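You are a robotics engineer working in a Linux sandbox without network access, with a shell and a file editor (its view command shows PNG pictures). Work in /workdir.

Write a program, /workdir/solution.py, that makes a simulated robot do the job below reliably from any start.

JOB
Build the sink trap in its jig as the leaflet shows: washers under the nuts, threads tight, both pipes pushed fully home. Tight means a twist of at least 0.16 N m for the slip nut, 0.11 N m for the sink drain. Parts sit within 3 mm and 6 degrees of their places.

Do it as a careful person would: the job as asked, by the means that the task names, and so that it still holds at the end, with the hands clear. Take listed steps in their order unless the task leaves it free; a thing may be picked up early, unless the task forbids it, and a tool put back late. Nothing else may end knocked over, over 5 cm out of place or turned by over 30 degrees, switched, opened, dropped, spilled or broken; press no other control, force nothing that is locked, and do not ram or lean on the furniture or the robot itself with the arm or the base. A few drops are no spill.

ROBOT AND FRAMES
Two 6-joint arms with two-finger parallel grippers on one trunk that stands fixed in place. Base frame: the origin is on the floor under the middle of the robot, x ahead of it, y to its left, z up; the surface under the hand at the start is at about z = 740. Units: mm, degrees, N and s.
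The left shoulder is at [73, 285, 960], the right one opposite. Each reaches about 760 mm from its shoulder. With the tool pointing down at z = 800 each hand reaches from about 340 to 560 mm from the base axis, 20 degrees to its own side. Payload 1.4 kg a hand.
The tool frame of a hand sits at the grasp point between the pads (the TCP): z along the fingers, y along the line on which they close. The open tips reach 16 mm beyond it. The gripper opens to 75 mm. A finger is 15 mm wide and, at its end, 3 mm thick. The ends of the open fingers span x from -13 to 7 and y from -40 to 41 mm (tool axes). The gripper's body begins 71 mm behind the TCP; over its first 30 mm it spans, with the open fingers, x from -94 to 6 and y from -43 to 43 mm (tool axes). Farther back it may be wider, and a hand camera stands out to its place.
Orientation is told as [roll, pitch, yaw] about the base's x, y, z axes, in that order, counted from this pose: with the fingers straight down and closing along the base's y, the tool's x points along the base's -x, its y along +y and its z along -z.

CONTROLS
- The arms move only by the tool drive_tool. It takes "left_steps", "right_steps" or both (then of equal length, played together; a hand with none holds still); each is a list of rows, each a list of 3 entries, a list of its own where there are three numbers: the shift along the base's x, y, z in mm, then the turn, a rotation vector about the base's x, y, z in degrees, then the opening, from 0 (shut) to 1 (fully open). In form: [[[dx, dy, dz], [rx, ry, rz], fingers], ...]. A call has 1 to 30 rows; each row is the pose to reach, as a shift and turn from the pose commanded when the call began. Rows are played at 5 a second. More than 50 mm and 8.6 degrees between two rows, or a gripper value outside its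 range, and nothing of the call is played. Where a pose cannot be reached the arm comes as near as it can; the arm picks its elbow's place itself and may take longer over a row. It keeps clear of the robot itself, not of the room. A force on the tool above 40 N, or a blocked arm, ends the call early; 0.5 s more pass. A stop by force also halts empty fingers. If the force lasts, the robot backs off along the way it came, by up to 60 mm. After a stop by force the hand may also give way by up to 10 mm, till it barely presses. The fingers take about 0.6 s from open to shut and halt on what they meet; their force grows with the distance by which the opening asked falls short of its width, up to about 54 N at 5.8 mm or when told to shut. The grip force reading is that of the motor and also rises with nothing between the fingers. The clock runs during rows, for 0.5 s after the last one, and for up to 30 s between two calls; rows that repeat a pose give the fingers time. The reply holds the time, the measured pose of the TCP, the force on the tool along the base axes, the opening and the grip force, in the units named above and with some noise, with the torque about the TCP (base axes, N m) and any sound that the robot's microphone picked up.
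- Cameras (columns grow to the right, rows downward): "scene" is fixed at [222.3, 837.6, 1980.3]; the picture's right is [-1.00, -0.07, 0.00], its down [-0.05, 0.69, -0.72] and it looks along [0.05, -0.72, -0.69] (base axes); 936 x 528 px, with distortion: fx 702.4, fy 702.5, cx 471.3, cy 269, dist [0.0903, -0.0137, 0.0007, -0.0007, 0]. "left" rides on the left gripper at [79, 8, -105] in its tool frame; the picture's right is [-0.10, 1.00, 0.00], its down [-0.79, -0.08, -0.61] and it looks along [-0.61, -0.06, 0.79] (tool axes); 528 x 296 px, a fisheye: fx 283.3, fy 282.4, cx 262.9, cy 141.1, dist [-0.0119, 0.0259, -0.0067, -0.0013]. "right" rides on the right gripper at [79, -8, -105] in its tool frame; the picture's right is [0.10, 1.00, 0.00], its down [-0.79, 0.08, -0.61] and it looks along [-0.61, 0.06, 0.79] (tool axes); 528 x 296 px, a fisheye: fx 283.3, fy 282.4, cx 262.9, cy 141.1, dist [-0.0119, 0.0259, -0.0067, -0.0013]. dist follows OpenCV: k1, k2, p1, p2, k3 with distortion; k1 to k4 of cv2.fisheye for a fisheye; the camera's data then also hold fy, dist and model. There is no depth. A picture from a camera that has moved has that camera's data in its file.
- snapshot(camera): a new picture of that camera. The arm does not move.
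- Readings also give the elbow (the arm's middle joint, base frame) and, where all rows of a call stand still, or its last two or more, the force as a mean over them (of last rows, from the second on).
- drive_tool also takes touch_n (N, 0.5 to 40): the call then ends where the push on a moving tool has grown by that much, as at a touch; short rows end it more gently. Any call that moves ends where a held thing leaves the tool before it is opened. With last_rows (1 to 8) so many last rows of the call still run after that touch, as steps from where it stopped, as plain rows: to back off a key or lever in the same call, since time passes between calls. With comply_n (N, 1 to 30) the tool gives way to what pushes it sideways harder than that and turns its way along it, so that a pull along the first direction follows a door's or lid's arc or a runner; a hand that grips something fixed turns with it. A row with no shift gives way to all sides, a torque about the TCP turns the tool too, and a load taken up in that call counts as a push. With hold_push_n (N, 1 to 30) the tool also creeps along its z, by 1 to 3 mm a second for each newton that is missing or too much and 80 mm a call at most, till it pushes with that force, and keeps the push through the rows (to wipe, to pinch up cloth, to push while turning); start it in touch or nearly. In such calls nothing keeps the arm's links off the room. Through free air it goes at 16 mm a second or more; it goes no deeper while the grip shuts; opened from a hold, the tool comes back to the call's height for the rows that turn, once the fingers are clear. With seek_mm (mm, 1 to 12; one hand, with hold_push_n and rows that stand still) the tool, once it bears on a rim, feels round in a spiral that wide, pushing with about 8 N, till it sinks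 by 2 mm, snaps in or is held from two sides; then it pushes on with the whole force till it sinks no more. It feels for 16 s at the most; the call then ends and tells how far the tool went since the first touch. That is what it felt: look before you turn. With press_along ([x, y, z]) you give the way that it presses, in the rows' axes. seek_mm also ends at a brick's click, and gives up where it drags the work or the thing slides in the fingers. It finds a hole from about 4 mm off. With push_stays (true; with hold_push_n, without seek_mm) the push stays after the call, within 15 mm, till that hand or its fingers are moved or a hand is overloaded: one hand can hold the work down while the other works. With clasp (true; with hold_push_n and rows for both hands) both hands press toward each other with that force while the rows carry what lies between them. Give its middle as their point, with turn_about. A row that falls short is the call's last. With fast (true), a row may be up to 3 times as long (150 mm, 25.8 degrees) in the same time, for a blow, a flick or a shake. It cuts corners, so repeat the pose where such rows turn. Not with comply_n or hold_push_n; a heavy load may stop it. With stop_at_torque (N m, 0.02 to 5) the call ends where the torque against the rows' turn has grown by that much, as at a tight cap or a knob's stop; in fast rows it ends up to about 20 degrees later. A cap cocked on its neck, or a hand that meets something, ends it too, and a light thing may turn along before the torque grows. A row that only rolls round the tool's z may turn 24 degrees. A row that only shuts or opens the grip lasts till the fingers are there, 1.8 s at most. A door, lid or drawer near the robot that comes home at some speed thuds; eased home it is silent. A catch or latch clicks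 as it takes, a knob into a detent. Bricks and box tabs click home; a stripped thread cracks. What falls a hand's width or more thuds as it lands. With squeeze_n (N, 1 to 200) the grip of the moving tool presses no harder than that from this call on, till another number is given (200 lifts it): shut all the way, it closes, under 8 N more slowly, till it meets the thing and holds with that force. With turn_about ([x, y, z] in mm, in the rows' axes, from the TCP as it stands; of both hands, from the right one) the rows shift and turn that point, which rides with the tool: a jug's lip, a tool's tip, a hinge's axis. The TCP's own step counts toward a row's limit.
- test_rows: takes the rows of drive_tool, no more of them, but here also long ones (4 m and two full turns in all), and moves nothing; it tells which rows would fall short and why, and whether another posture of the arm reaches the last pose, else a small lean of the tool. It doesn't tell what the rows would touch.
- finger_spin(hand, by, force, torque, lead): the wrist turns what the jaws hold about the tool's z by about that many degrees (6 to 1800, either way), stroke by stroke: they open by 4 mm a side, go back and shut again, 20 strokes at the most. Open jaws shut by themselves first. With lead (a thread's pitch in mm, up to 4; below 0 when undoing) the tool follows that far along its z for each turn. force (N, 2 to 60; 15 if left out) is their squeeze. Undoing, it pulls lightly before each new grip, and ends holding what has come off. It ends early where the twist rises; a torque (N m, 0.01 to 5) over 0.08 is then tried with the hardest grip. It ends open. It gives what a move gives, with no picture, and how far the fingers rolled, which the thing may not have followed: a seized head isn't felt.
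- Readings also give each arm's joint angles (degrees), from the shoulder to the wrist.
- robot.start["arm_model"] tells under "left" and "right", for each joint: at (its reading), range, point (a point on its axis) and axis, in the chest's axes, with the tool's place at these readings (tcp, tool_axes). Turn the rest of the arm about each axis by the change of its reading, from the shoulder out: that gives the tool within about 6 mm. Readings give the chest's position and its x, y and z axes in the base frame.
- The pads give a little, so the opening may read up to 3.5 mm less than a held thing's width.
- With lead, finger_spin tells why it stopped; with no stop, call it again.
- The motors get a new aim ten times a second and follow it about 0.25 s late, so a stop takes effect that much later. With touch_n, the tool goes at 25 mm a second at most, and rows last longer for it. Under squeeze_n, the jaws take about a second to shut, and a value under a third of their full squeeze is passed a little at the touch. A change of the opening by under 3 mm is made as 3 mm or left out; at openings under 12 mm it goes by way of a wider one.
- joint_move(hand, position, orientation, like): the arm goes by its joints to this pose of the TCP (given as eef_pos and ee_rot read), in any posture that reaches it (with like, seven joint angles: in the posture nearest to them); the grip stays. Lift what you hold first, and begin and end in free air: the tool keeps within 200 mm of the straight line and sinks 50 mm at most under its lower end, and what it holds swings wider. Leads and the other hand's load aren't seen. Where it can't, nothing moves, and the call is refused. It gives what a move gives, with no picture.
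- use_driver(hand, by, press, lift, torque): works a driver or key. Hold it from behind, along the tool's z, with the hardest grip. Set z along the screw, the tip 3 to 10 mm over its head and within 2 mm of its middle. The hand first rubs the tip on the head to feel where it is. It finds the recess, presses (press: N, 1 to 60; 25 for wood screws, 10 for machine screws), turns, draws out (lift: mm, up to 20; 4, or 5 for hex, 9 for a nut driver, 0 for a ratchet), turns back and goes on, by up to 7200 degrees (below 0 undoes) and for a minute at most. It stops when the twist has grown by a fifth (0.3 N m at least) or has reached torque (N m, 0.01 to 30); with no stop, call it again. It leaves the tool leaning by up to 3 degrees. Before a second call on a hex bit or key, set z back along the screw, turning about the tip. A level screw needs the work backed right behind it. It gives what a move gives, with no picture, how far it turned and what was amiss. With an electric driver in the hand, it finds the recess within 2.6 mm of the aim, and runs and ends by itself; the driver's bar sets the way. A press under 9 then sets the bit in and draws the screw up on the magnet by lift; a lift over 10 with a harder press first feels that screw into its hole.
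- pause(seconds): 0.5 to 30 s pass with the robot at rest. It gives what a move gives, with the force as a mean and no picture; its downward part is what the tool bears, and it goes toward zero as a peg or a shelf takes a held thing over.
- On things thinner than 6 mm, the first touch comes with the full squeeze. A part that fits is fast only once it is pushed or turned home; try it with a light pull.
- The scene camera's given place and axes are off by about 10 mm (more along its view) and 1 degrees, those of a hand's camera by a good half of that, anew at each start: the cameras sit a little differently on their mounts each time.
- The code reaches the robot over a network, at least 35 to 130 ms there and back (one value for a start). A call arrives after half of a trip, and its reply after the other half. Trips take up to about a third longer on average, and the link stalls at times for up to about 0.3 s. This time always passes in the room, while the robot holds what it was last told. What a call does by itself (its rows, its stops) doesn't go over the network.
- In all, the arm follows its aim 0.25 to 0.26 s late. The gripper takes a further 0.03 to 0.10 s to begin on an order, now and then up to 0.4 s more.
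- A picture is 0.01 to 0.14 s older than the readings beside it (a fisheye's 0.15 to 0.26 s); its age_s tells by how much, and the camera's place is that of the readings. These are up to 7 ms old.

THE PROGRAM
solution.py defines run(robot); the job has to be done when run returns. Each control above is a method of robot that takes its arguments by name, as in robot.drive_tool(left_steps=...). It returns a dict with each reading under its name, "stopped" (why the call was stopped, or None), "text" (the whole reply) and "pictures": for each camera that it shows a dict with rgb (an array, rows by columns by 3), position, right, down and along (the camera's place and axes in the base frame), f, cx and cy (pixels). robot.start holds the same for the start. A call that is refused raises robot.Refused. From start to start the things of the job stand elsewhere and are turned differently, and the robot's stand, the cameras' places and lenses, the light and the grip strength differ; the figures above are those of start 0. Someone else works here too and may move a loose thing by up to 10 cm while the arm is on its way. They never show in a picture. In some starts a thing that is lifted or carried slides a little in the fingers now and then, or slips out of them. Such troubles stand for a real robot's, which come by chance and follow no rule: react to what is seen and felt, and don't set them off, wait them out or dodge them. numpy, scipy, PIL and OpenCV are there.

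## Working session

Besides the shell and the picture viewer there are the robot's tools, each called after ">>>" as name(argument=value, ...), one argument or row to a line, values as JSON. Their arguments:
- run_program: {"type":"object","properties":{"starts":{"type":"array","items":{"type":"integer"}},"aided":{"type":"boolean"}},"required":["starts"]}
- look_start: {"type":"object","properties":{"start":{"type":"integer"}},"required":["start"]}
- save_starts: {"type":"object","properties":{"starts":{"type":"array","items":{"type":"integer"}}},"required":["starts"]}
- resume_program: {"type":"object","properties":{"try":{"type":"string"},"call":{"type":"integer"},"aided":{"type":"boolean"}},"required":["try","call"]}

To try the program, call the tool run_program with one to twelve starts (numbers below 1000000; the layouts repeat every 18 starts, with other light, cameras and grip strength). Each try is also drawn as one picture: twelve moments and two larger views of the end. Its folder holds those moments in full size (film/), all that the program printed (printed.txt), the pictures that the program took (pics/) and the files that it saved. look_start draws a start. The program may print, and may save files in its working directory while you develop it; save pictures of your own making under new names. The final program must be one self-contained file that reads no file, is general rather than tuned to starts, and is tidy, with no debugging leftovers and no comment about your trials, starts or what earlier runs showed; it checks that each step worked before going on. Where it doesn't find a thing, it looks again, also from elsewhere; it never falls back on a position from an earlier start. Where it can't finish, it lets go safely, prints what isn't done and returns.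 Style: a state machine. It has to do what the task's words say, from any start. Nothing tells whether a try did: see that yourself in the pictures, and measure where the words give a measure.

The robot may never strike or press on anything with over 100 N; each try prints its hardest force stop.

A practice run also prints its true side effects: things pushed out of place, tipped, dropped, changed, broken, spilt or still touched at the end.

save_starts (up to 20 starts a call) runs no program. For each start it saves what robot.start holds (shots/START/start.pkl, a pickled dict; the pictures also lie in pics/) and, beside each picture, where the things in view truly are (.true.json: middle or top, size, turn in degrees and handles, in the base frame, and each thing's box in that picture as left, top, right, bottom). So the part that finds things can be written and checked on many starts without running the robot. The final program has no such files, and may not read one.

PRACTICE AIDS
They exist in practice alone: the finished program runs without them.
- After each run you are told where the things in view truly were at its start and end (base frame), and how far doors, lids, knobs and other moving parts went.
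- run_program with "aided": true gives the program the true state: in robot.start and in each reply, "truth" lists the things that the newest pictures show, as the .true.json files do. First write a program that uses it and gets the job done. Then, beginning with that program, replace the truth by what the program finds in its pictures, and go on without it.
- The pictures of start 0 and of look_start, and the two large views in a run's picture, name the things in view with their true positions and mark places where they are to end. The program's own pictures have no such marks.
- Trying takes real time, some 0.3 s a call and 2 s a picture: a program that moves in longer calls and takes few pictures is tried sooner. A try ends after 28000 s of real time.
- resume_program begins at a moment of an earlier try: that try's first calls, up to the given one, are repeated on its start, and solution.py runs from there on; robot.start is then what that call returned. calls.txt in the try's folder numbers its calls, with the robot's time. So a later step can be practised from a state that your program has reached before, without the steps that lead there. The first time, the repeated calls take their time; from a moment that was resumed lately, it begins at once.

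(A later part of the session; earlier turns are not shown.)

```bash
cd /workdir; cat src/r_job.py
```

```text
# ---------------------------------------------------------------- the job, as a state machine

class Job:
    """Each state is a method that returns the next state. Trouble in any of them leads to `recover`."""
    PATIENCE = 9

    def __init__(self, robot):
        self.bench = Bench(robot)
        self.part = self.mating = self.move = self.trouble = None
        self.aside, self.thread_known, self.inspections, self.flange_shifts = False, False, 0, 0
        self.troubles, self.in_the_way = collections.Counter(), []

    def run(self, state):
        while state:
            note('state', self, state)
            try:
                state = state()
            except Trouble as trouble:
                note('log', 'TROUBLE', trouble)
                self.trouble = trouble
                self.troubles[self.part] += 1
                state = self.recover if self.troubles[self.part] < self.PATIENCE else self.give_up

    # -- finding things

    def survey(self):
        """Find the jig, and by it how the arms and their cameras truly stand."""
        bench = self.bench
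        for arm in sorted(bench.arms, key=lambda arm: abs(arm.tool()[1, 3])):
            arm.jump(PARKED)
        bench.pictures += bench.sweep(Arm.look, offset=-7.0 * (self.troubles[None] % 3))
        bench.find_jig()
        for arm in bench.arms:
            bench.study_jig(arm)
        bench.recalibrate()
        for picture in bench.pictures:
            bench.label(picture)
        return self.take_stock

    def take_stock(self):
        bench = self.bench
        bench.take_stock(bench.calibrated_pictures())
        bench.pictures = []
        if bench.missing():
            bench.take_stock(bench.sweep(bench.look, offset=-10.0))
        note('stock', bench)
        return self.foresee

    def foresee(self):
        """Note the parts that have to be moved aside before the trap is built."""
        bench = self.bench
        self.in_the_way = [part for part in bench.loose_parts()[::-1] if bench.is_on_site(part) or will_be_barred(bench, part)]
        note('log', 'IN THE WAY', [part.name for part in self.in_the_way])
        return self.choose

    def search(self):
        """Look for the part where it was last seen, and all over the table."""
        bench, part = self.bench, self.part
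        pictures = [] if part.last_seen is None else bench.look_at(part.last_seen, 3, near=250.0)
        bench.take_stock(pictures + bench.sweep(bench.look, offset=bench.chance.uniform(-15, 5)))
        note('stock', bench)
        self.thread_known &= part.shape is not TAILPIECE
        if part.pose is not None:
            return self.plan
        if part is bench.due():
            part.mark(True, part.goal())
        raise Trouble('the %s was not found' % part.name)

    def look_for_thread(self):
        find_thread(self.bench, self.part)
        self.thread_known = True
        return self.plan

    # -- getting a part to the trap

    def choose(self):
        """Turn to the next part of the leaflet, or to one that lies in its way."""
        bench = self.bench
        due = bench.due()
        if due is None:
            return self.inspect
        first = [part for part in [arm.held for arm in bench.arms] + self.in_the_way if part not in (None, due) and not part.fitted]
        self.part, self.aside, bench.shunned = (first + [due])[0], bool(first), []
        return self.examine if self.part.fitted else self.plan

    def plan(self):
        bench, part = self.bench, self.part
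        if part.pose is None:
            return self.search
        if part.shape is TAILPIECE and not (self.thread_known or self.aside or bench.holder(part)):
            return self.look_for_thread
        moves = find_route(bench, part, self.aside)
        note('plan', part, moves)
        if not moves:
            return self.make_room
        self.move = (moves[0].is_strained() and find_drag(bench, part)) or moves[0]
        return self.bring if self.move.kind == 'place' else self.handle

    def make_room(self):
        """There is no way to handle the part. Move a neighbour away if that would help, or else draw the part out."""
        bench, part = self.bench, self.part
        if bench.holder(part):
            set_down(bench, bench.holder(part))
            raise Trouble('the %s was held awkwardly' % part.name)
        for other in bench.neighbours(part):
            if self.troubles[other] < 3 and find_route(bench, other, True) and find_route(bench, part, self.aside, [other]):
                self.part, self.aside = other, True
                return self.plan
        self.move = find_drag(bench, part)
        if self.move:
            return self.handle
        if self.aside:
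            return self.leave_be
        raise Lost(part)

    def leave_be(self):
        self.in_the_way = [part for part in self.in_the_way if part is not self.part]
        return self.choose

    def handle(self):
        {'pick': pick, 'drag': drag, 'pass': hand_over, 'put': put}[self.move.kind](self.bench, self.part, self.move)
        return self.leave_be if self.aside and self.move.kind == 'put' else self.plan

    def bring(self):
        self.mating = Mating(self.bench, self.part, self.move)
        self.mating.bring()
        if self.mating.misses_seal():
            self.part.seal.done = False
            raise Trouble('the %s has gone from under the %s' % (self.part.seal.name, self.part.name))
        return {CRADLED: self.cradle, DROPPED_IN: self.drop_in, SCREWED_ON: self.set_on_thread, PUSHED_IN: self.insert,
                SLID_ON: self.slide_on}[self.part.how]

    # -- fitting it

    def cradle(self):
        mating = self.mating
        mating.line_up(1.0)
        for depth in (-30, -5):
            checked(mating.arm.glide(mating.tool_at(depth)), 'lowering the ' + self.part.name)
        for force in (0, 6):
            mating.advance(3, force, across=1.0)
        mating.confirm(-4)
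        mating.release()
        return self.examine

    def drop_in(self):
        mating = self.mating
        mating.enter(0.5, min(0.73 * self.part.entry, 5))
        mating.advance(0.5, 0.5)
        mating.release()
        return self.examine

    def set_on_thread(self):
        mating = self.mating
        if self.part.shape is NUT:
            mating.enter(0.5, self.part.entry + NEAR_THREAD - 0.5)
        else:
            mating.hook_on(2.0)
        mating.rock_on(-8.3, 3.0, (5, 7))
        for force in (0, 4):
            mating.advance(0, force)
        mating.confirm(NEAR_THREAD)
        mating.keep_hold()
        return self.tighten

    def tighten(self):
        bench, part = self.bench, self.part
        grasp = Grasp.best(bench, part, strokes=(30, 50, 70, 90, 120, 150))
        grasp.come()
        if grasp.screw_down():
            part.make_fast()
        grasp.let_go()
        if part.fast:
            return self.examine
        if max(part.twists) < Grasp.FIRM and part.misfit()[0] < -8:
            return self.take_out
        raise Trouble('the %s does not get tight' % part.name)

    def insert(self):
        mating = self.mating
        mating.work_in()
        mating.confirm(-12)
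        mating.keep_hold()
        return self.push_home

    def push_home(self):
        grasp = take_grasp(self.bench, self.part, 200.0)
        if not self.part.is_round:
            grasp.align()
        if not grasp.push():
            raise Trouble('the %s does not go home' % self.part.name)
        grasp.straighten()
        grasp.let_go()
        return self.examine

    def slide_on(self):
        mating = self.mating
        mating.hook_on(0.5)
        if not mating.rock_on(4 - self.part.entry, 0.5, (7, 10)):
            raise Trouble('the %s does not go on' % self.part.name)
        for depth in (-15, 0):
            mating.slide(depth)
        mating.confirm(-18)
        if mating.gauge.support[self.part.base] < 0.35:
            raise Trouble('the %s is not to be seen' % self.part.base.name)
        mating.release()
        return self.examine

    # -- checking it and setting it right

    def examine(self):
        """Look at the fitted part, and decide what it still needs."""
        part = self.part
        self.mating = None
        if not (part.fast or (watch_flange(self.bench, part) if part.how == SLID_ON else watch(self.bench, part, DROPPED))):
            part.lose(part.middle)
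            raise Trouble('the %s is not in the trap' % part.name)
        along, across, angle = part.misfit()
        note('examined', part)
        if part.how == SLID_ON and self.is_flange_off():
            return self.shift_flange
        if part.how == SCREWED_ON and not part.fast:
            return self.tighten
        if part.how == PUSHED_IN and not part.fast:
            return self.push_home
        if part.how in (CRADLED, DROPPED_IN) and (abs(along) > 2.7 or across > 2.7 or angle > 5.5 + 1.5 * (part.how == CRADLED)):
            return self.take_out
        part.done = True
        return self.choose

    def is_flange_off(self):
        return abs(self.part.misfit()[0]) > min(1.3 + 0.2 * self.flange_shifts, 2.3)

    def shift_flange(self):
        along = self.part.misfit()[0]
        self.flange_shifts += 1
        if self.flange_shifts > self.PATIENCE:
            raise Trouble('the %s does not stay in its place' % self.part.name)
        grasp = take_grasp(self.bench, self.part, 10.0)
        grasp.slide(-along - 0.5 * np.sign(along))
        grasp.let_go()
        return self.examine

    def take_out(self):
        take_grasp(self.bench, self.part, self.part.squeeze).take_out()
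        raise Trouble('the %s did not sit right' % self.part.name)

    def inspect(self):
        """Look at the whole trap: it may have come to lean, its wall arm may have swung and the flange slid."""
        bench = self.bench
        bend, wall_arm, flange = map(bench.part, (BEND, WALL_ARM, FLANGE))
        self.inspections += 1
        self.part = bend
        for part in (bend, wall_arm):
            watch(bench, part, part.play)
            note('examined', part)
        lean, swung, leeway = abs(bend.deviation()[4]), abs(wall_arm.deviation()[5]), 0.1 * self.inspections
        if (lean > 1.3 + leeway or swung > 1.0 + leeway) and self.inspections < 8:
            return self.stand_upright
        self.part = flange
        if not watch_flange(bench, flange):
            raise Trouble('the %s is not to be seen' % flange.name)
        note('examined', flange)
        return self.shift_flange if self.is_flange_off() else self.finish

    def stand_upright(self):
        bench = self.bench
        grasp = take_grasp(bench, bench.part(DRAIN if self.troubles[self.part] % 2 else WALL_ARM), 20.0)
        if not grasp.part.is_round:
            grasp.align()
        grasp.straighten()
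        grasp.let_go()
        return self.inspect

    # -- when things go wrong, and the end

    def recover(self):
        """Get the hands clear and see what they still hold."""
        bench, part = self.bench, self.part
        for arm in bench.arms:
            if travel(arm.joints(), PARKED) > 60:
                bench.shunned.append((arm, arm.joints()))
                arm.relax()
            if arm.held and is_empty(arm):
                arm.held = part.lose(apply(arm.tool(), PAD))
        if self.mating:
            self.mating, mating = None, self.mating
            mating.back_out()
        for arm in sorted(bench.arms, key=lambda arm: arm.held is not None):
            retreat(bench, arm)
        for arm in bench.arms:
            if arm.held and not sees_hold(bench, arm):
                set_down(bench, arm)
        if part is None:
            return self.take_stock if bench.jig.pose is not None else self.survey
        if isinstance(self.trouble, Lost) and part.pose is not None and not bench.holder(part):
            part.lose(part.middle)
        if part is not bench.due() and not self.aside:
            return self.choose
        return self.examine if part.fitted else self.plan

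    def give_up(self):
        for arm in self.bench.arms:
            for step in (arm.relax, lambda: retreat(self.bench, arm), lambda: arm.held and set_down(self.bench, arm)):
                with contextlib.suppress(Trouble):
                    step()
        print('Gave up: %s.' % self.trouble)
        return self.finish

    def finish(self):
        for arm in self.bench.arms:
            with contextlib.suppress(Trouble):
                self.bench.park(arm)
        left = [part.name for part in self.bench.parts if not part.done]
        print('Not done: %s.' % ', '.join(left) if left else 'The trap is built.')


def run(robot):
    job = Job(robot)
    job.run(job.survey)
```

```bash
cd /workdir; cat src/p_handle.py src/o_gauge.py
```

```text
# ---------------------------------------------------------------- taking, handing over and putting down

class Lost(Trouble):
    def __str__(self):
        return 'the %s is not where it should be' % getattr(self.args[0], 'name', self.args[0])


def checked(stopped, doing):
    if stopped:
        raise Trouble('the hand was stopped while %s' % doing)


def find_thread(bench, part):
    """Look at the tailpiece till it is clear which end is threaded, and make that its upper end."""
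    pictures, votes = [], 0.0
    for _ in range(5):
        for picture in bench.look_at(part.middle, len(pictures) + 1, pictures):
            pictures.append(picture)
            score, pose = bench.judge(part, part.pose, [picture])
            if score < 0.45:
                raise Lost(part)
            votes += thread_vote(picture, inv(picture.pose) @ pose, in_camera(picture, bench.screens(picture.arm, part)))
            note('log', 'thread', score, votes)
        if len(pictures) > 1 and abs(votes) > 1.5:
            break
    if abs(votes) < 0.8:
        raise Trouble('the thread of the %s cannot be made out' % part.name)
    if votes < 0:
        part.pose = part.pose @ about(part.shape.middle, rot_x(180))


def stand_off(bench, move):
    """Bring a hand, opened as planned, to where it begins to reach for a part."""
    arm = move.arm
    arm.grip(move.opening)
    bench.go(arm, arm.links.joints(move.backed(move.tool)))


def reach_in(bench, part, move, planned, doubt):
    """From the stand-off, put the open fingers round the part, watching it on the way."""
    arm = move.arm
    gauge = Gauge(bench, arm, part, doubt)
    aim = Aim(PAD, UP, across=1.6 * part.leeway, along=part.leeway, tilt=2.0, spin=2.0)

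    def goal():
        return likeness(part, part.pose, planned) @ move.grip

    on_the_way = Aim(PAD, UP if move.from_above else move.tool[:3, 2], across=max(0.2 * (move.opening - move.width), 1.6), along=4.0, tilt=3.0)
    for back in (22.0, 8.0):
        checked(arm.glide(move.backed(goal(), back)), 'reaching for the ' + part.name)
        arm.settle(move.backed(goal(), back), on_the_way)
        if gauge.look()[part] < 0.35:
            raise Lost(part)
    arm.settle(goal(), aim)
    gauge.look()
    left = arm.settle(goal(), aim)
    note('reached', arm, left, difference(arm.tool(), goal()))


def close_on(part, move):
    """Shut the fingers on the part and note how it lies in them."""
    arm = move.arm
    hold = inv(arm.tool()) @ part.pose
    arm.grip(0.0, part.squeeze)
    note('closed', arm, move.width)
    if not max(move.width - 7, 1.5) < arm.opening < move.width + 4:
        raise Trouble('the fingers did not close on the ' + part.name)
    slip = as_nudge(likeness(part, hold, inv(move.grip)) @ move.grip) * [1, 0, 1, 0, 1, 0]
    arm.held, arm.hold, arm.width = part, nudge(slip) @ inv(move.grip), move.width


def is_empty(arm):
    return arm.opening < max(arm.width - 9, 1.5)


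def sees_hold(bench, arm):
    """Whether the part is still in the hand; if it has slid there, this finds out how."""
    hold = arm.hold
    for doubt in () if is_empty(arm) else (GRIPPED, SLID, SLID, 2 * SLID):
        if Gauge(bench, arm, in_hand=doubt).look()[arm.held] > 0.45:
            return True
        arm.hold = hold
    return False


def check_hold(bench, arm):
    if not sees_hold(bench, arm):
        raise Trouble('the %s has slipped' % arm.held.name)


def let_go(arm, opening):
    """Open the hand and draw it back."""
    part = arm.held
    arm.grip(opening)
    arm.held = None
    checked(arm.glide(drawn_back(arm.tool())), 'leaving the ' + part.name)


def come_to(bench, part, move):
    """Bring the fingers to a loose part, making sure on the way of where it lies."""
    arm, planned = move.arm, part.pose
    bench.park(arm.other)
    stand_off(bench, move)
    picture = bench.look(arm)
    score, pose = bench.judge(part, part.pose, [picture])
    note('spotted', part, score, pose, picture)
    if score < 0.45:
        raise Lost(part)
    part.pose = pose
    reach_in(bench, part, move, planned, LOOSE)


def pick(bench, part, move):
    come_to(bench, part, move)
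    close_on(part, move)
    checked(move.arm.glide(shift(LIFT * UP) @ move.arm.tool()), 'lifting the ' + part.name)
    check_hold(bench, move.arm)


def drag(bench, part, move):
    arm = move.arm
    come_to(bench, part, move)
    checked(arm.glide(shift(move.way) @ arm.tool(), pace=5), 'drawing the ' + part.name)
    part.pose = shift(0.9 * move.way) @ part.pose
    checked(arm.glide(shift(LIFT * UP - 0.1 * move.way) @ arm.tool()), 'leaving the ' + part.name)
    score, pose = bench.judge(part, part.pose, [bench.look(arm)])
    note('log', 'dragged', score, (pose - part.pose)[:3, 3])
    if score < 0.45:
        raise Lost(part)
    part.pose = bench.grounded(part, pose)


def hand_over(bench, part, move):
    taker, giver = move.arm, move.arm.other
    bench.park(taker)
    bench.go(giver, giver.links.joints(move.tool))
    check_hold(bench, giver)
    part.pose = planned = giver.tool() @ giver.hold
    stand_off(bench, move._replace(tool=planned @ move.grip))
    Gauge(bench, taker, part, HANDED).look()
    reach_in(bench, part, move, planned, HANDED)
    close_on(part, move)
    let_go(giver, min(giver.width + 20, FULL_OPENING))
    check_hold(bench, taker)
    bench.park(giver)


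def put(bench, part, move):
    arm, rest = move.arm, move.tool @ inv(move.grip)
    bench.park(arm.other)
    bench.go(arm, arm.links.joints(shift(LIFT * UP) @ move.tool))
    check_hold(bench, arm)
    goal = likeness(part, rest, arm.tool() @ arm.hold) @ inv(arm.hold)
    checked(arm.glide(shift(4 * UP) @ goal), 'putting down the ' + part.name)
    arm.settle(shift(4 * UP) @ goal, Aim(PAD, across=3))
    checked(arm.glide(shift(-1.5 * UP) @ goal, pace=4), 'putting down the ' + part.name)
    part.pose = rest
    let_go(arm, move.opening)


def retreat(bench, arm):
    """Get a hand out of a tight spot: upward if it holds something, else opened and backward."""
    if arm.held is None and arm.fingers == 0 and arm.opening > 3:
        arm.grip(arm.opening + 13)
    if gaps(arm_balls(arm, arm.joints(), tool_balls(arm)), bench.obstacles(arm) + [CLUTTER] * (arm.held is None)) < 15:
        goals = [shift(way * UP) @ arm.tool() if arm.held else drawn_back(arm.tool(), way) for way in (40.0, 25.0, 10.0)]
        for goal in [goal for goal in goals if joint_margin(arm.links.joints(goal)) > 0][:1]:
            arm.glide(goal)


def set_down(bench, arm):
    """Lay what the hand holds on a free spot of the table, however it lies in the fingers."""
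    part, balls, options = arm.held, tool_balls(arm, min(arm.opening + 16, FULL_OPENING)), []
    for spot in bench.free_spots(part, True):
        turns = outward(heading(spot - arm.links.base), bench.chance.uniform(-10, 50, 200), bench.chance.uniform(-115, 115, 200))
        low = np.min(moved_balls(turns, balls) @ [0, 0, 1, -1.0], -1)
        middles = apply(turns, [apply(arm.hold, part.shape.middle)])[:, 0]
        tools = shift(np.column_stack([spot[:2] - middles[:, :2], TABLE_Z + 8 - low])) @ turns
        costs = middles[:, 2] - low + sum(0.1 * posture_cost(arm.links.joints(shift(up * UP) @ tools)) for up in (0, 60))
        costs[gaps(arm_balls(arm, arm.links.joints(tools), balls), bench.obstacles(arm, as_parked=True)) < 7] = np.inf
        options.append((costs.min(), tools[np.argmin(costs)]))
    cost, tool = min(options, key=lambda option: option[0], default=(np.inf, None))
    if np.isinf(cost):
        raise Trouble('there is nowhere to put the %s down' % part.name)
    bench.park(arm.other)
    bench.go(arm, arm.links.joints(shift(60 * UP) @ tool))
    arm.glide(tool, pace=6)
    part.lose(apply(arm.tool() @ arm.hold, part.shape.middle))
    let_go(arm, arm.opening + 16)


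# ---------------------------------------------------------------- watching a hand at work

LOOSE = np.array([4.0, 4.0, 1.0, 1.2, 1.2, 3.0])  # doubts about a pose: shift, then turn
DROPPED = np.array([1.5, 1.5, 2.5, 4.0, 4.0, 1.5])
HANDED = np.array([4.0, 4.0, 4.0, 2.0, 2.0, 2.0])
GRIPPED = np.array([1.5, 0.3, 1.5, 0.7, 3.0, 0.7])
SLID = np.array([5.0, 0.5, 5.0, 2.0, 10.0, 2.0])


class Gauge:
    """Follows, picture by picture, how a hand and the part in it stand toward a target.

    It corrects the arm's joint angles, the pose of the part in the hand, and those of the target and all it sits on.
    """
    DRIFT = np.array([0.2, 0.25, 0.25, 0.5, 0.5, 0.5])

    def __init__(self, bench, arm, target=None, doubt=None, in_hand=GRIPPED):
        self.bench, self.arm, self.target = bench, arm, target
        self.doubts = {arm.held: in_hand} if arm.held else {}
        while isinstance(target, Part):
            self.doubts[target] = doubt if target is self.target and doubt is not None else target.play
            target = target.base if target.fitted else None
        self.first_doubt = np.diag(np.concatenate([self.DRIFT, *self.doubts.values()]) ** 2)
        self.doubt, self.support, self.in_view, self.picture = self.first_doubt, {}, {}, None

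    def watched(self):
        standing = [self.bench.jig] + [part for part in self.bench.parts if part.fitted]
        return list(dict.fromkeys((standing if self.target in standing else []) + list(self.doubts)))

    def pose_of(self, thing, nudges):
        """A thing's pose once the nudges are made; a held thing's is in the tool's frame."""
        T = nudges.get(thing, IDENTITY)
        if thing is self.arm.held:
            return T @ self.arm.hold
        if isinstance(thing, Part) and thing.fitted:
            return self.pose_of(thing.base, nudges) @ thing.local @ about(thing.pivot, T)
        return about(thing.middle, T) @ thing.pose

    def sees_trap(self):
        """Whether the last picture bore out as much of the trap as it should have shown, or else of the jig."""
        standing = [thing for thing in self.in_view if isinstance(thing, Part) and thing.fitted] or set(self.in_view) & {self.bench.jig}
        return sum(self.in_view[thing] * (self.support[thing] - 0.45) for thing in standing) >= 0

    def look(self, touched=False):
        """Take a picture and learn from it. Returns the share of each thing's outline that it bears out."""
        arm, watched, bend = self.arm, self.watched(), self.bench.parts[0]
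        for thing in self.doubts:
            thing.rein_in()
        picture = self.picture = self.bench.look(arm)
        q = arm.true_joints(picture.q, picture.lead)
        screens = in_camera(picture, self.bench.screens(arm, *watched))

        def nudges_of(x):
            return dict(zip(self.doubts, map(nudge, x[6:].reshape(-1, 6))))

        def poses_of(x):
            into, nudges = inv(arm.links.tool(q + x[:6]) @ arm.seat), nudges_of(x)
            return [(inv(arm.seat) if thing is arm.held else into) @ self.pose_of(thing, nudges) for thing in watched]

        def outlines_at(x):
            placed = [(thing.shape, T) for thing, T in zip(watched, poses_of(x))]
            return [Outline(picture, *one, screens + [other for other in placed if other is not one]) for one in placed]

        def attempt(x, reaches, forgetting):
            prior = np.linalg.inv(self.doubt + forgetting * self.first_doubt)
            x, _ = fit(poses_of, outlines_at(x), prior, reaches, x)
            outlines = outlines_at(x)
            x, information = fit(poses_of, outlines, prior, (2, 2), x)
            return {thing: outline.support(T) for thing, outline, T in zip(watched, outlines, poses_of(x))}, x, information, outlines

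        def merit(support, x, information, outlines):
            weights = [np.sqrt(outline.count) * (1.0 if thing in self.doubts else 0.5) + 1e-6 for thing, outline in zip(watched, outlines)]
            return np.average(list(support.values()), weights=weights)

        starts = [np.zeros(len(self.doubt))]
        if touched and bend.done and bend in self.doubts:
            rolls = np.array([-ROLL, 0, ROLL]) - bend.deviation()[4]
            starts += [roll * np.eye(len(self.doubt))[-2] for roll in rolls if abs(roll) > 1.5]
        best = max((attempt(x, (4, 3), 0.6 if touched else 0.06) for x in starts), key=lambda found: merit(*found))
        for width in (1.0, 4.0, 2.0):
            weak = [thing for thing in (self.target, arm.held) if thing and best[0][thing] < 0.9 * max(self.support.get(thing, 1.0), 0.8)]
            if weak:
                outlines = [outline if thing in weak else None for thing, outline in zip(watched, outlines_at(best[1]))]
                found = attempt(sought(poses_of, outlines, width * self.first_doubt, best[1], self.bench.chance), (3,), width)
                jump = found[1] - best[1]
                if merit(*found) > merit(*best) + 0.03 + 0.004 * jump @ np.linalg.solve(self.first_doubt, jump):
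                    best = found
        self.support, x, information, outlines = best
        self.in_view = {thing: outline.count for thing, outline in zip(watched, outlines) if outline.count > 20}
        note('gauge', self, picture, outlines, poses_of(x), x)
        self.doubt, arm.drift = np.linalg.inv(information), arm.drift + x[:6]
        for thing, pose in reversed([(thing, self.pose_of(thing, nudges_of(x))) for thing in self.doubts]):
            if thing is arm.held:
                arm.hold = pose
            else:
                thing.pose = pose
        return self.support
```

```bash
cd /workdir; cat src/q_mate.py
```

```text
# ---------------------------------------------------------------- fitting a part

NEAR_THREAD = -11.5


def wrist_lever(arm, q):
    """How far, horizontally, the fingertips are from the wrist."""
    frames = arm.links.frames(q)
    return np.linalg.norm((frames[-1] - frames[3])[..., :2, 3], axis=-1)


class Mating:
    """A hand that brings the part in it to its place. Depths count along the way in, and are zero at home."""

    def __init__(self, bench, part, move):
        self.bench, self.part, self.move, self.arm = bench, part, move, move.arm
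        self.like = move.tool @ inv(move.grip)
        self.gauge, self.near = Gauge(bench, self.arm, part.base), False
        self.aside, self.slant = np.zeros(3), IDENTITY

    def home(self):
        return likeness(self.part, self.part.goal(), self.like)

    def way(self):
        return self.home()[:3, :3] @ self.part.way

    def pose(self):
        return self.arm.tool() @ self.arm.hold

    def mouth(self):
        return apply(self.pose(), self.part.mouth)

    def offset(self):
        """The part's depth, how far it is off to the side, and its tilt."""
        off, way = self.mouth() - apply(self.home(), self.part.mouth) - self.aside, self.way()
        return off @ way, norm(np.cross(off, way)), angle_between(self.pose()[:3, :3] @ self.part.way, way)

    def tool_at(self, depth):
        """The tool's pose with the part at a depth, set aside and slanted as is wanted at present."""
        home = self.home()
        return shift(depth * self.way() + self.aside) @ about(apply(home, self.part.mouth), self.slant) @ home @ inv(self.arm.hold)

    def aim(self, across, along):
        part = self.part
        return Aim(apply(self.arm.hold, part.mouth), self.way(), across, along, tilt=1.5, spin=8.0 if part.is_round else 1.5)

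    def hover(self, depth, across, along):
        return self.arm.settle(self.tool_at(depth), self.aim(across, along))

    def advance(self, depth, force=0.0, step=2.5, across=0.5, along=0.7, patience=2):
        """Work the part in by taps till it is at a depth or goes no farther. Returns the depth reached."""
        arm, aim, idle = self.arm, self.aim(across, along), 0
        deepest = here = self.offset()[0]
        while here < depth - 0.5 and idle < patience:
            miss, point = aim.miss(arm.tool(), self.tool_at(min(depth + along, here + step)))
            stopped = arm.tap(arm.best_change(miss, point, aim.weights), arm.load_for(point, force * self.way()), free=False)
            checked(stopped, 'fitting the ' + self.part.name)
            here = self.offset()[0]
            idle, deepest = 0 if here > deepest + 0.4 else idle + 1, max(deepest, here)
            note('mate', self, 'advance %.0f' % force)
        return here

    def look(self, touched=False):
        support = self.gauge.look(touched)
        note('mate', self, 'look')
        if is_empty(self.arm) or support[self.part] < 0.3:
            raise Trouble('the %s has slipped' % self.part.name)

    def bring(self):
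        bench, arm = self.bench, self.arm
        bench.park(arm.other)
        bench.go(arm, arm.links.joints(self.tool_at(-self.part.run)))
        self.near, arm.heard, arm.other.heard = True, '', ''
        for again in (False, True, True):
            self.look(again)
            if self.gauge.sees_trap():
                return
        raise Trouble('the %s is not to be seen' % self.part.base.name)

    def misses_seal(self):
        """Whether the seal that belongs under the part has gone."""
        seal = self.part.seal
        return self.gauge.in_view.get(seal, 0) > 40 and self.gauge.support[seal] < 0.15

    def line_up(self, across, short=3.0):
        """Bring the part to just short of where it goes in."""
        if self.offset()[0] < -self.part.entry - short - 6:
            self.hover(-self.part.entry - short - 4, 1.2, 2.5)
            self.look()
        for _ in range(3):
            self.hover(-self.part.entry - short, across, 1.8)
            self.look()
            if self.offset()[1] < 1.4 * across:
                break

    def enter(self, across, least):
        """Get the part `least` mm into its opening. Whenever it lands on the rim, try a little to one side."""
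        inside = least - self.part.entry
        outward = self.across_view()
        for ahead, beside in ((0, 0), (0, 0), (1, 0), (-1, 0), (0, 0.7), (0, -0.7), (1.8, 0), (-1.8, 0), (1, 0.7), (-1, -0.7), (1, -0.7), (-1, 0.7)):
            self.aside = ahead * outward + beside * np.cross(self.way(), outward)
            self.line_up(across)
            for along in (2.0, 1.0):
                self.advance(inside + 1.5, step=4.0, across=across, along=along)
                self.look(True)
                if self.offset()[0] > inside:
                    return
                if self.offset()[1] > 1.6 * across:
                    break
        raise Trouble('the %s does not go in' % self.part.name)

    def across_view(self):
        """The direction across the way in that leads away from the camera; along it the camera judges worst."""
        ray = self.mouth() - (self.arm.tool() @ self.arm.seat)[:3, 3]
        return unit(ray - ray @ self.way() * self.way())

    def pose_for(self, aside, lead, depth):
        """Set the part aside and slant it, so that the edge toward `lead` goes ahead by as many degrees as that is long."""
        self.aside, self.slant = aside, turn(np.cross(lead, self.way()))
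        return self.tool_at(depth)

    def wriggle(self, steps, push):
        """Shake the part through poses, given as for pose_for, of which the last is a straight one."""
        goals, forces = [self.pose_for(*step) for step in steps], [push * self.way()] * len(steps)
        checked(self.arm.shake(goals, self.mouth(), forces), 'fitting the ' + self.part.name)
        self.look(True)

    def hook_on(self, push):
        """Get a ring over the end of a pipe, which leaves it less play than the camera can make out.

        It comes slanted and set aside, so that its leading edge passes outside the pipe. Then it is drawn back till
        that edge lies against the pipe, and righted.
        """
        arm, entry, sides = self.arm, self.part.entry, np.outer((1, -1), self.across_view())
        Q = arm.links.joints(np.array([self.pose_for(2.5 * side, 12 * side, -entry - 4) for side in sides]))
        room = gaps(arm_balls(arm, Q, hand_balls(arm.side, arm.opening)), self.bench.obstacles(arm))
        side = sides[np.argmin(posture_cost(Q, -90) + 10 * np.maximum(8 - room, 0) - 20 * sides[:, 2])]
        note('log', 'hook', side @ sides[0], side, room, joint_margin(Q))
        self.pose_for(2.5 * side, 12 * side, -entry)
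        self.line_up(0.8, 7.0)
        self.advance(0.5 - entry, step=3.0, across=0.8, along=1.0)
        steps = ((2.5, 12, 1), (1, 12, 3), (-1, 11, 4), (-2.5, 8, 5), (-2, 4, 7), (-1, 0, 9), (0, 0, 11))
        self.wriggle([(aside * side, slant * side, depth - entry) for aside, slant, depth in steps], push)

    def rock_on(self, depth, push, slants):
        """Till a ring has come to a depth, rock it round and round, so that it slips off the rim that it may sit on."""
        for slant in slants:
            here, ahead = self.offset()[0], self.across_view()
            if here < depth:
                note('log', 'rock', slant)
                sides = [0 * ahead] + [apply(turn(angle * self.way()), ahead) for angle in range(0, 360, 72)] + [0 * ahead]
                self.wriggle([(-0.3 * slant * side, slant * side, here + 4) for side in sides], push)
        return self.offset()[0] > depth

    def slide(self, depth):
        """Move a ring along the pipe that it is on, without drawing it toward the pipe's middle."""
        off = self.mouth() - apply(self.home(), self.part.mouth)
        self.aside = off - off @ self.way() * self.way()
        self.advance(depth, across=0.8, patience=3)
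        self.look(True)

    def work_in(self):
        """Get a pipe through nut and washer, which leave it less play than the camera can make out.

        It is set down leaning outward, so that one edge dips into the nut, and is then rubbed outward till that edge
        meets the wall of the hole. Under its push the bend rolls outward to its stop, and stays there.
        Where the pipe sticks, it is rubbed and rocked to and fro, in both directions by turns.
        """
        arm, bend, side = self.arm, self.part.base, np.sign(self.part.place[0, 3])
        outward, sideways = side * bend.goal()[:3, 0], side * bend.goal()[:3, 1]
        self.aside, self.slant = -2.5 * outward, turn((ROLL + 5 - side * bend.deviation()[4]) * sideways)
        self.line_up(1.0, 6.0)
        self.advance(3 - self.part.entry, step=4.0, across=1.0, along=1.5)
        self.look(True)
        self.aside, depth, idle = np.zeros(3), self.offset()[0], 0
        while depth < -5 and idle < 6:
            lean = np.interp(depth, (-32, -26, -20), (5, 2.5, -1.5)) * sideways
            rolled = about(apply(bend.pose, bend.pivot), turn((ROLL - side * bend.deviation()[4]) * sideways))
            rubs = np.outer((0, 2, 4, 4, 0), (depth < -21) * outward)
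            if idle:
                rubs = np.outer((-2, -4, -1, 2, 4, 1, 0), outward if idle % 2 else sideways)
            goals = []
            for rub in rubs:
                self.slant = turn(lean + 0.6 * (idle > 0) * np.cross(UP, rub))
                goals.append(rolled @ self.tool_at(depth + 8))
            checked(arm.shake(goals, self.mouth(), rubs + (3 + idle) * self.way()), 'fitting the ' + self.part.name)
            note('log', 'shaken', idle)
            self.look(True)
            depth, idle = self.offset()[0], 0 if self.offset()[0] > depth + 2 else idle + 1
        self.slant = IDENTITY

    def confirm(self, depth):
        self.look(True)
        if self.offset()[0] < depth:
            raise Trouble('the %s sticks on its way in' % self.part.name)

    def back_out(self):
        """Draw the part away again, unless it may have caught its thread and would take the trap along."""
        if not self.near or self.arm.held is not self.part:
            return
        if self.part.how == SCREWED_ON and self.offset()[0] > NEAR_THREAD and self.offset()[1] < 5:
            self.keep_hold()
        else:
            self.arm.glide(shift(min(-self.part.run - self.offset()[0], 0) * self.way()) @ self.arm.tool(), pace=6)

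    def keep_hold(self):
        """Count the part as standing in the trap, with the hand still on it."""
        self.arm.relax()
        self.part.mark(True, spun(shift(self.offset()[0] * self.way()) @ self.home(), self.pose()))
        self.arm.held = None

    def release(self):
        """Let go, and watch where the part comes to rest."""
        arm, part = self.arm, self.part
        arm.relax()
        part.mark(True, self.pose())
        arm.grip(self.move.opening)
        arm.held = None
        gauge = Gauge(self.bench, arm, part, DROPPED)
        for distance in (15.0, BACK_OFF - 15.0):
            checked(arm.glide(drawn_back(arm.tool(), distance)), 'leaving the ' + part.name)
            support = gauge.look()[part]
        note('released', self, support)


class Grasp:
    """A hand at a part that is already in the trap. Spins are degrees about the part's axis, counted from `grip`."""
    PLAY = 13.0
    FIRM, TIGHT = 0.24, 0.36  # N m, as read with the friction of the joints

    def __init__(self, bench, part, arm, grip, width, stroke=0.0):
        self.bench, self.part, self.arm, self.grip, self.width, self.stroke = bench, part, arm, grip, width, stroke
        self.bend, self.gauge = bench.parts[0], Gauge(bench, arm, part)

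    @classmethod
    def best(cls, bench, part, strokes=(0,)):
        """The grasp with which a hand can most easily bear down on the part, and turn it by one of the strokes."""
        options, pads = [], apply(part.grips, [PAD])[:, 0]
        for arm in bench.arms:
            obstacles = bench.obstacles(arm, part, as_parked=True)
            tools = part.pose @ part.spins @ part.grips[:, None]
            Q = arm.links.joints(tools)
            costs = posture_cost(Q, 8) + 0.02 * travel(arm.q, Q) + 0.15 * wrist_lever(arm, Q) + bench.distaste(arm, Q)
            costs += 4 * np.maximum(6 - joint_margin(arm.links.joints(drawn_back(tools))), 0)
            costs += (part.grip_costs + 2 * np.hypot(pads[:, 0], pads[:, 1]))[:, None]
            for g in np.flatnonzero(np.isfinite(costs).any(1)):
                reached = np.isfinite(costs[g])
                room = gaps(arm_balls(arm, Q[g, reached], hand_balls(arm.side, part.widths[g] + cls.PLAY)), obstacles)
                costs[g, reached] += np.where(room > 2.0, 4 * np.maximum(7 - room, 0), np.inf)
            for stroke in strokes:
                worst = np.max([np.roll(costs, k, 1) for k in range(stroke // 10 + 1)], 0) + 3000 / max(stroke, 10)
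                g, s = np.unravel_index(np.argmin(worst), worst.shape)
                options.append((worst[g, s], arm, part.spins[s] @ part.grips[g], part.widths[g], stroke))
        cost, *grasp = min(options, key=lambda option: option[0])
        note('log', 'grasp', cost, grasp[0].name, angle_between((part.pose @ grasp[1])[:3, 2], -UP), *grasp[2:])
        if np.isinf(cost):
            raise Trouble('there is no room to take hold of the ' + part.name)
        return cls(bench, part, *grasp)

    def tool_at(self, spin=0.0):
        return self.part.pose @ rot_z(spin) @ self.grip

    def swing_to(self, spin, force=None):
        checked(self.arm.glide(self.tool_at(spin), 16.0, inv(self.grip)[:3, 3], force), 'turning the ' + self.part.name)

    def come(self):
        """Bring the open hand round the part: straight, if it is close by and nothing is in the way."""
        bench, arm = self.bench, self.arm
        for hand in bench.arms:
            if self.part.distance(apply(hand.tool(), [PAD]))[0] < 35:
                hand.grip(min(hand.opening + self.PLAY, FULL_OPENING))
                way = arm.links.joints(np.array([blend(hand.tool(), self.tool_at(), share) for share in np.linspace(0.2, 1, 8)]))
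                balls = arm_balls(arm, way, hand_balls(arm.side, self.width + self.PLAY))
                if hand is arm and joint_margin(way).min() > 2 and gaps(balls, bench.obstacles(arm)).min() > 1.0:
                    return
                checked(hand.glide(drawn_back(hand.tool())), 'leaving the ' + self.part.name)
        bench.park(arm.other)
        stand_off(bench, Move('hold', arm, self.tool_at(), opening=self.width + self.PLAY))
        self.gauge.look(True)
        checked(arm.glide(drawn_back(self.tool_at(), 20)), 'reaching for the ' + self.part.name)
        arm.settle(drawn_back(self.tool_at(), 20), Aim(PAD, arm.tool()[:3, 2], across=2.5, along=4.0, tilt=3.0))
        self.gauge.look()

    def take_hold(self, squeeze):
        arm = self.arm
        arm.grip(self.width + self.PLAY)
        self.swing_to(0.0)
        if self.gauge.look(True)[self.part] < 0.3:
            raise Trouble('the %s is not to be seen between the fingers' % self.part.name)
        arm.settle(self.tool_at(), Aim(PAD, across=2.5, along=2.0, tilt=3.0, spin=10.0 if self.part.is_round else 2.0), tries=5)
        arm.grip(0.0, squeeze)
        if not max(self.width - 7, 1.5) < arm.opening < self.width + 4:
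            raise Trouble('the fingers did not close on the ' + self.part.name)

    def turn(self, stroke, squeeze, push):
        """Make one stroke down the thread. Returns the twist that it took."""
        self.take_hold(squeeze)
        for spin in np.linspace(0, -stroke, (stroke + 49) // 50 + 1)[1:]:
            self.swing_to(spin, -push * UP)
            twist = self.arm.torque[2]
            note('log', 'stroke', spin, 'depth', self.part.misfit()[0], 'twist', self.arm.torque[2], 'w', self.arm.opening)
            if twist > self.FIRM:
                break
        self.arm.relax()
        return twist

    def screw_down(self):
        """Turn the part, with a squeeze under which the fingers slip on a tight one. Returns whether it has got tight."""
        twists = self.part.twists
        for turned in range(0, 1700 + 4 * self.stroke, self.stroke):
            firm = [twist for twist in twists[-4:] if twist > self.FIRM]
            if len(firm) == 4 or (len(firm) > 1 and max(firm) > self.TIGHT):
                return True
            if firm:
                twists.append(self.turn(20, 17.0 * 1.3 ** (len(firm) - 1), 0.0))
            else:
                twists.append(self.turn(self.stroke, 17.0, 2.5 * (turned < 500 or self.part.misfit()[0] < -4)))
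        return False

    def watch_roll(self):
        """The bend rolls in the jig when the hand moves what is fixed to it; work out how far it has."""
        centre, axis = apply(self.bend.pose, self.bend.pivot), self.bench.jig.pose[:3, 1]
        was, now = (np.cross(apply(tool, PAD) - centre, axis) for tool in (self.tool_at(), self.arm.tool()))
        self.bend.pose = about(centre, swing(was, now)) @ self.bend.pose
        self.look()

    def look(self):
        """Look at the part while the fingers are shut on it."""
        self.gauge.look(True)
        self.grip = inv(self.part.pose) @ self.arm.tool()

    def align(self):
        """Turn the part about its axis till it points the right way."""
        arm, part = self.arm, self.part
        for _ in range(5):
            spin = as_nudge(inv(part.place) @ part.local)[5]
            note('log', 'spin', spin)
            if abs(spin) < 0.8:
                break
            arm.settle(self.tool_at(-spin), Aim(inv(self.grip)[:3, 3], across=1.0, along=2.0, tilt=2.0, spin=0.6), tries=4)
            part.pose = spun(part.pose, arm.tool() @ inv(self.grip))
            self.watch_roll()

    def push(self):
        """Push the part down ever harder, the hardest pushes only briefly. Returns whether it has snapped home."""
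        arm, part = self.arm, self.part
        for force in np.arange(4.0, 41.0, 4.0):
            snapped = any('snap' in hand.heard for hand in self.bench.arms)
            command = arm.pressing(apply(part.pose, 15 * UP), -force * part.pose[:3, 2])
            if arm.can_keep(command):
                arm.play(np.linspace(arm.command, command, 4)[1:])
            elif not snapped:
                arm.play([command, command, arm.command], rest=0)
            note('log', 'push', force, arm.can_keep(command), arm.force.round(0), arm.torque, part.misfit()[0], difference(self.tool_at(), arm.tool()).round(1))
            if snapped:
                break
            if force in (8.0, 16.0):
                self.watch_roll()
        arm.relax(rows=5)
        if any('snap' in hand.heard for hand in self.bench.arms):
            part.make_fast()
        self.watch_roll()
        return part.fast

    def straighten(self):
        """Stand the trap upright in the jig."""
        arm, bend = self.arm, self.bend
        for _ in range(4):
            lean = turn_vector(swing(bend.pose[:3, 2], bend.goal()[:3, 2]))
            roll = lean @ self.bench.jig.pose[:3, 1]
            note('log', 'roll', roll, norm(lean))
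            if abs(roll) < 0.7:
                break
            goal = about(apply(bend.pose, bend.pivot), turn(lean)) @ arm.tool()
            arm.settle(goal, Aim(PAD, across=1.0, along=1.0, tilt=2.0), tries=5)
            self.watch_roll()

    def slide(self, distance):
        """Move the part along its way in."""
        arm, part = self.arm, self.part
        way, before = part.pose[:3, :3] @ part.way, apply(arm.tool(), PAD)
        arm.settle(shift(distance * way) @ arm.tool(), Aim(PAD, way, across=1.0, along=0.4, tilt=2.0))
        part.pose = shift((apply(arm.tool(), PAD) - before) @ way * way) @ part.pose
        note('log', 'slid', distance, (apply(arm.tool(), PAD) - before) @ way)

    def take_out(self):
        """Count the part as being in the hand again, and draw it out of the trap."""
        arm, part = self.arm, self.part
        away = -(part.run + part.misfit()[0]) * part.goal()[:3, :3] @ part.way
        part.mark(False, part.pose)
        arm.held, arm.hold, arm.width = part, inv(arm.tool()) @ part.pose, self.width
        checked(arm.glide(shift(away) @ arm.tool(), pace=6), 'taking out the ' + part.name)

    def let_go(self):
        self.arm.grip(self.width + self.PLAY)
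        checked(self.arm.glide(drawn_back(self.arm.tool())), 'leaving the ' + self.part.name)
        self.gauge.look(True)


def take_grasp(bench, part, squeeze):
    grasp = Grasp.best(bench, part)
    grasp.come()
    grasp.take_hold(squeeze)
    grasp.look()
    return grasp


def watch(bench, part, doubt):
    """Look at a fitted part from two sides. Returns whether it was to be seen."""
    if not part.could_be_there():
        part.local = likeness(part, part.place, part.local)
    eyes, seen, local = [], 0, part.local
    for _ in range(4):
        arm = bench.aim_at(part.middle, eyes)
        if arm is not None:
            eyes.append((arm.tool() @ arm.seat)[:3, 3])
            if Gauge(bench, arm, part, doubt * 0.6 ** seen).look()[part] > 0.45 and part.could_be_there():
                seen, local = seen + 1, part.local
            note('watched', part, seen)
            part.local = local
        if seen == 2:
            break
    return seen > 0


def watch_flange(bench, flange):
    """Find where on its pipe the flange hangs, from views square to the pipe. Returns whether it was to be seen."""
    pipe, depths = flange.base, np.arange(-36, 40, 0.4)
    places, eyes, matches = flange.place @ shift([-FLANGE_PLAY, 0, 0] + np.outer(depths, flange.way)), [], []
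    flange.local = places[np.argmin(np.abs(depths - flange.misfit()[0]))]
    for _ in range(5):
        arm = bench.aim_at(apply(flange.goal(), flange.shape.middle), eyes, square_to=flange.goal()[:3, 2])
        if arm is None:
            continue
        eyes.append((arm.tool() @ arm.seat)[:3, 3])
        gauge = Gauge(bench, arm, flange, DROPPED)
        if gauge.look(True)[pipe] < 0.45:
            continue
        seen = inv(arm.tool() @ arm.seat) @ pipe.pose
        outlines = [Outline(gauge.picture, FLANGE, seen @ place, [(WALL_ARM, seen)]) for place in places]
        if np.median([outline.count for outline in outlines]) > 40:
            matches.append([outline.match_at(seen @ place, np.zeros((1, 2)))[0] * (outline.count > 20) for outline, place in zip(outlines, places)])
            match = np.mean(matches, 0)
            best = np.argmax(match)
            flange.local = places[best]
            note('log', 'flange', depths[np.argmax(matches[-1])], depths[best], match[best], match[np.abs(depths - depths[best]) > 3].max())
            note('watched', flange, len(matches))
            if len(matches) > 1 and match[best] > max(0.45, match[np.abs(depths - depths[best]) > 3].max() + 0.1):
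                return True
    if matches:
        flange.local = places[best]
    return bool(matches) and match[best] > 0.45
```

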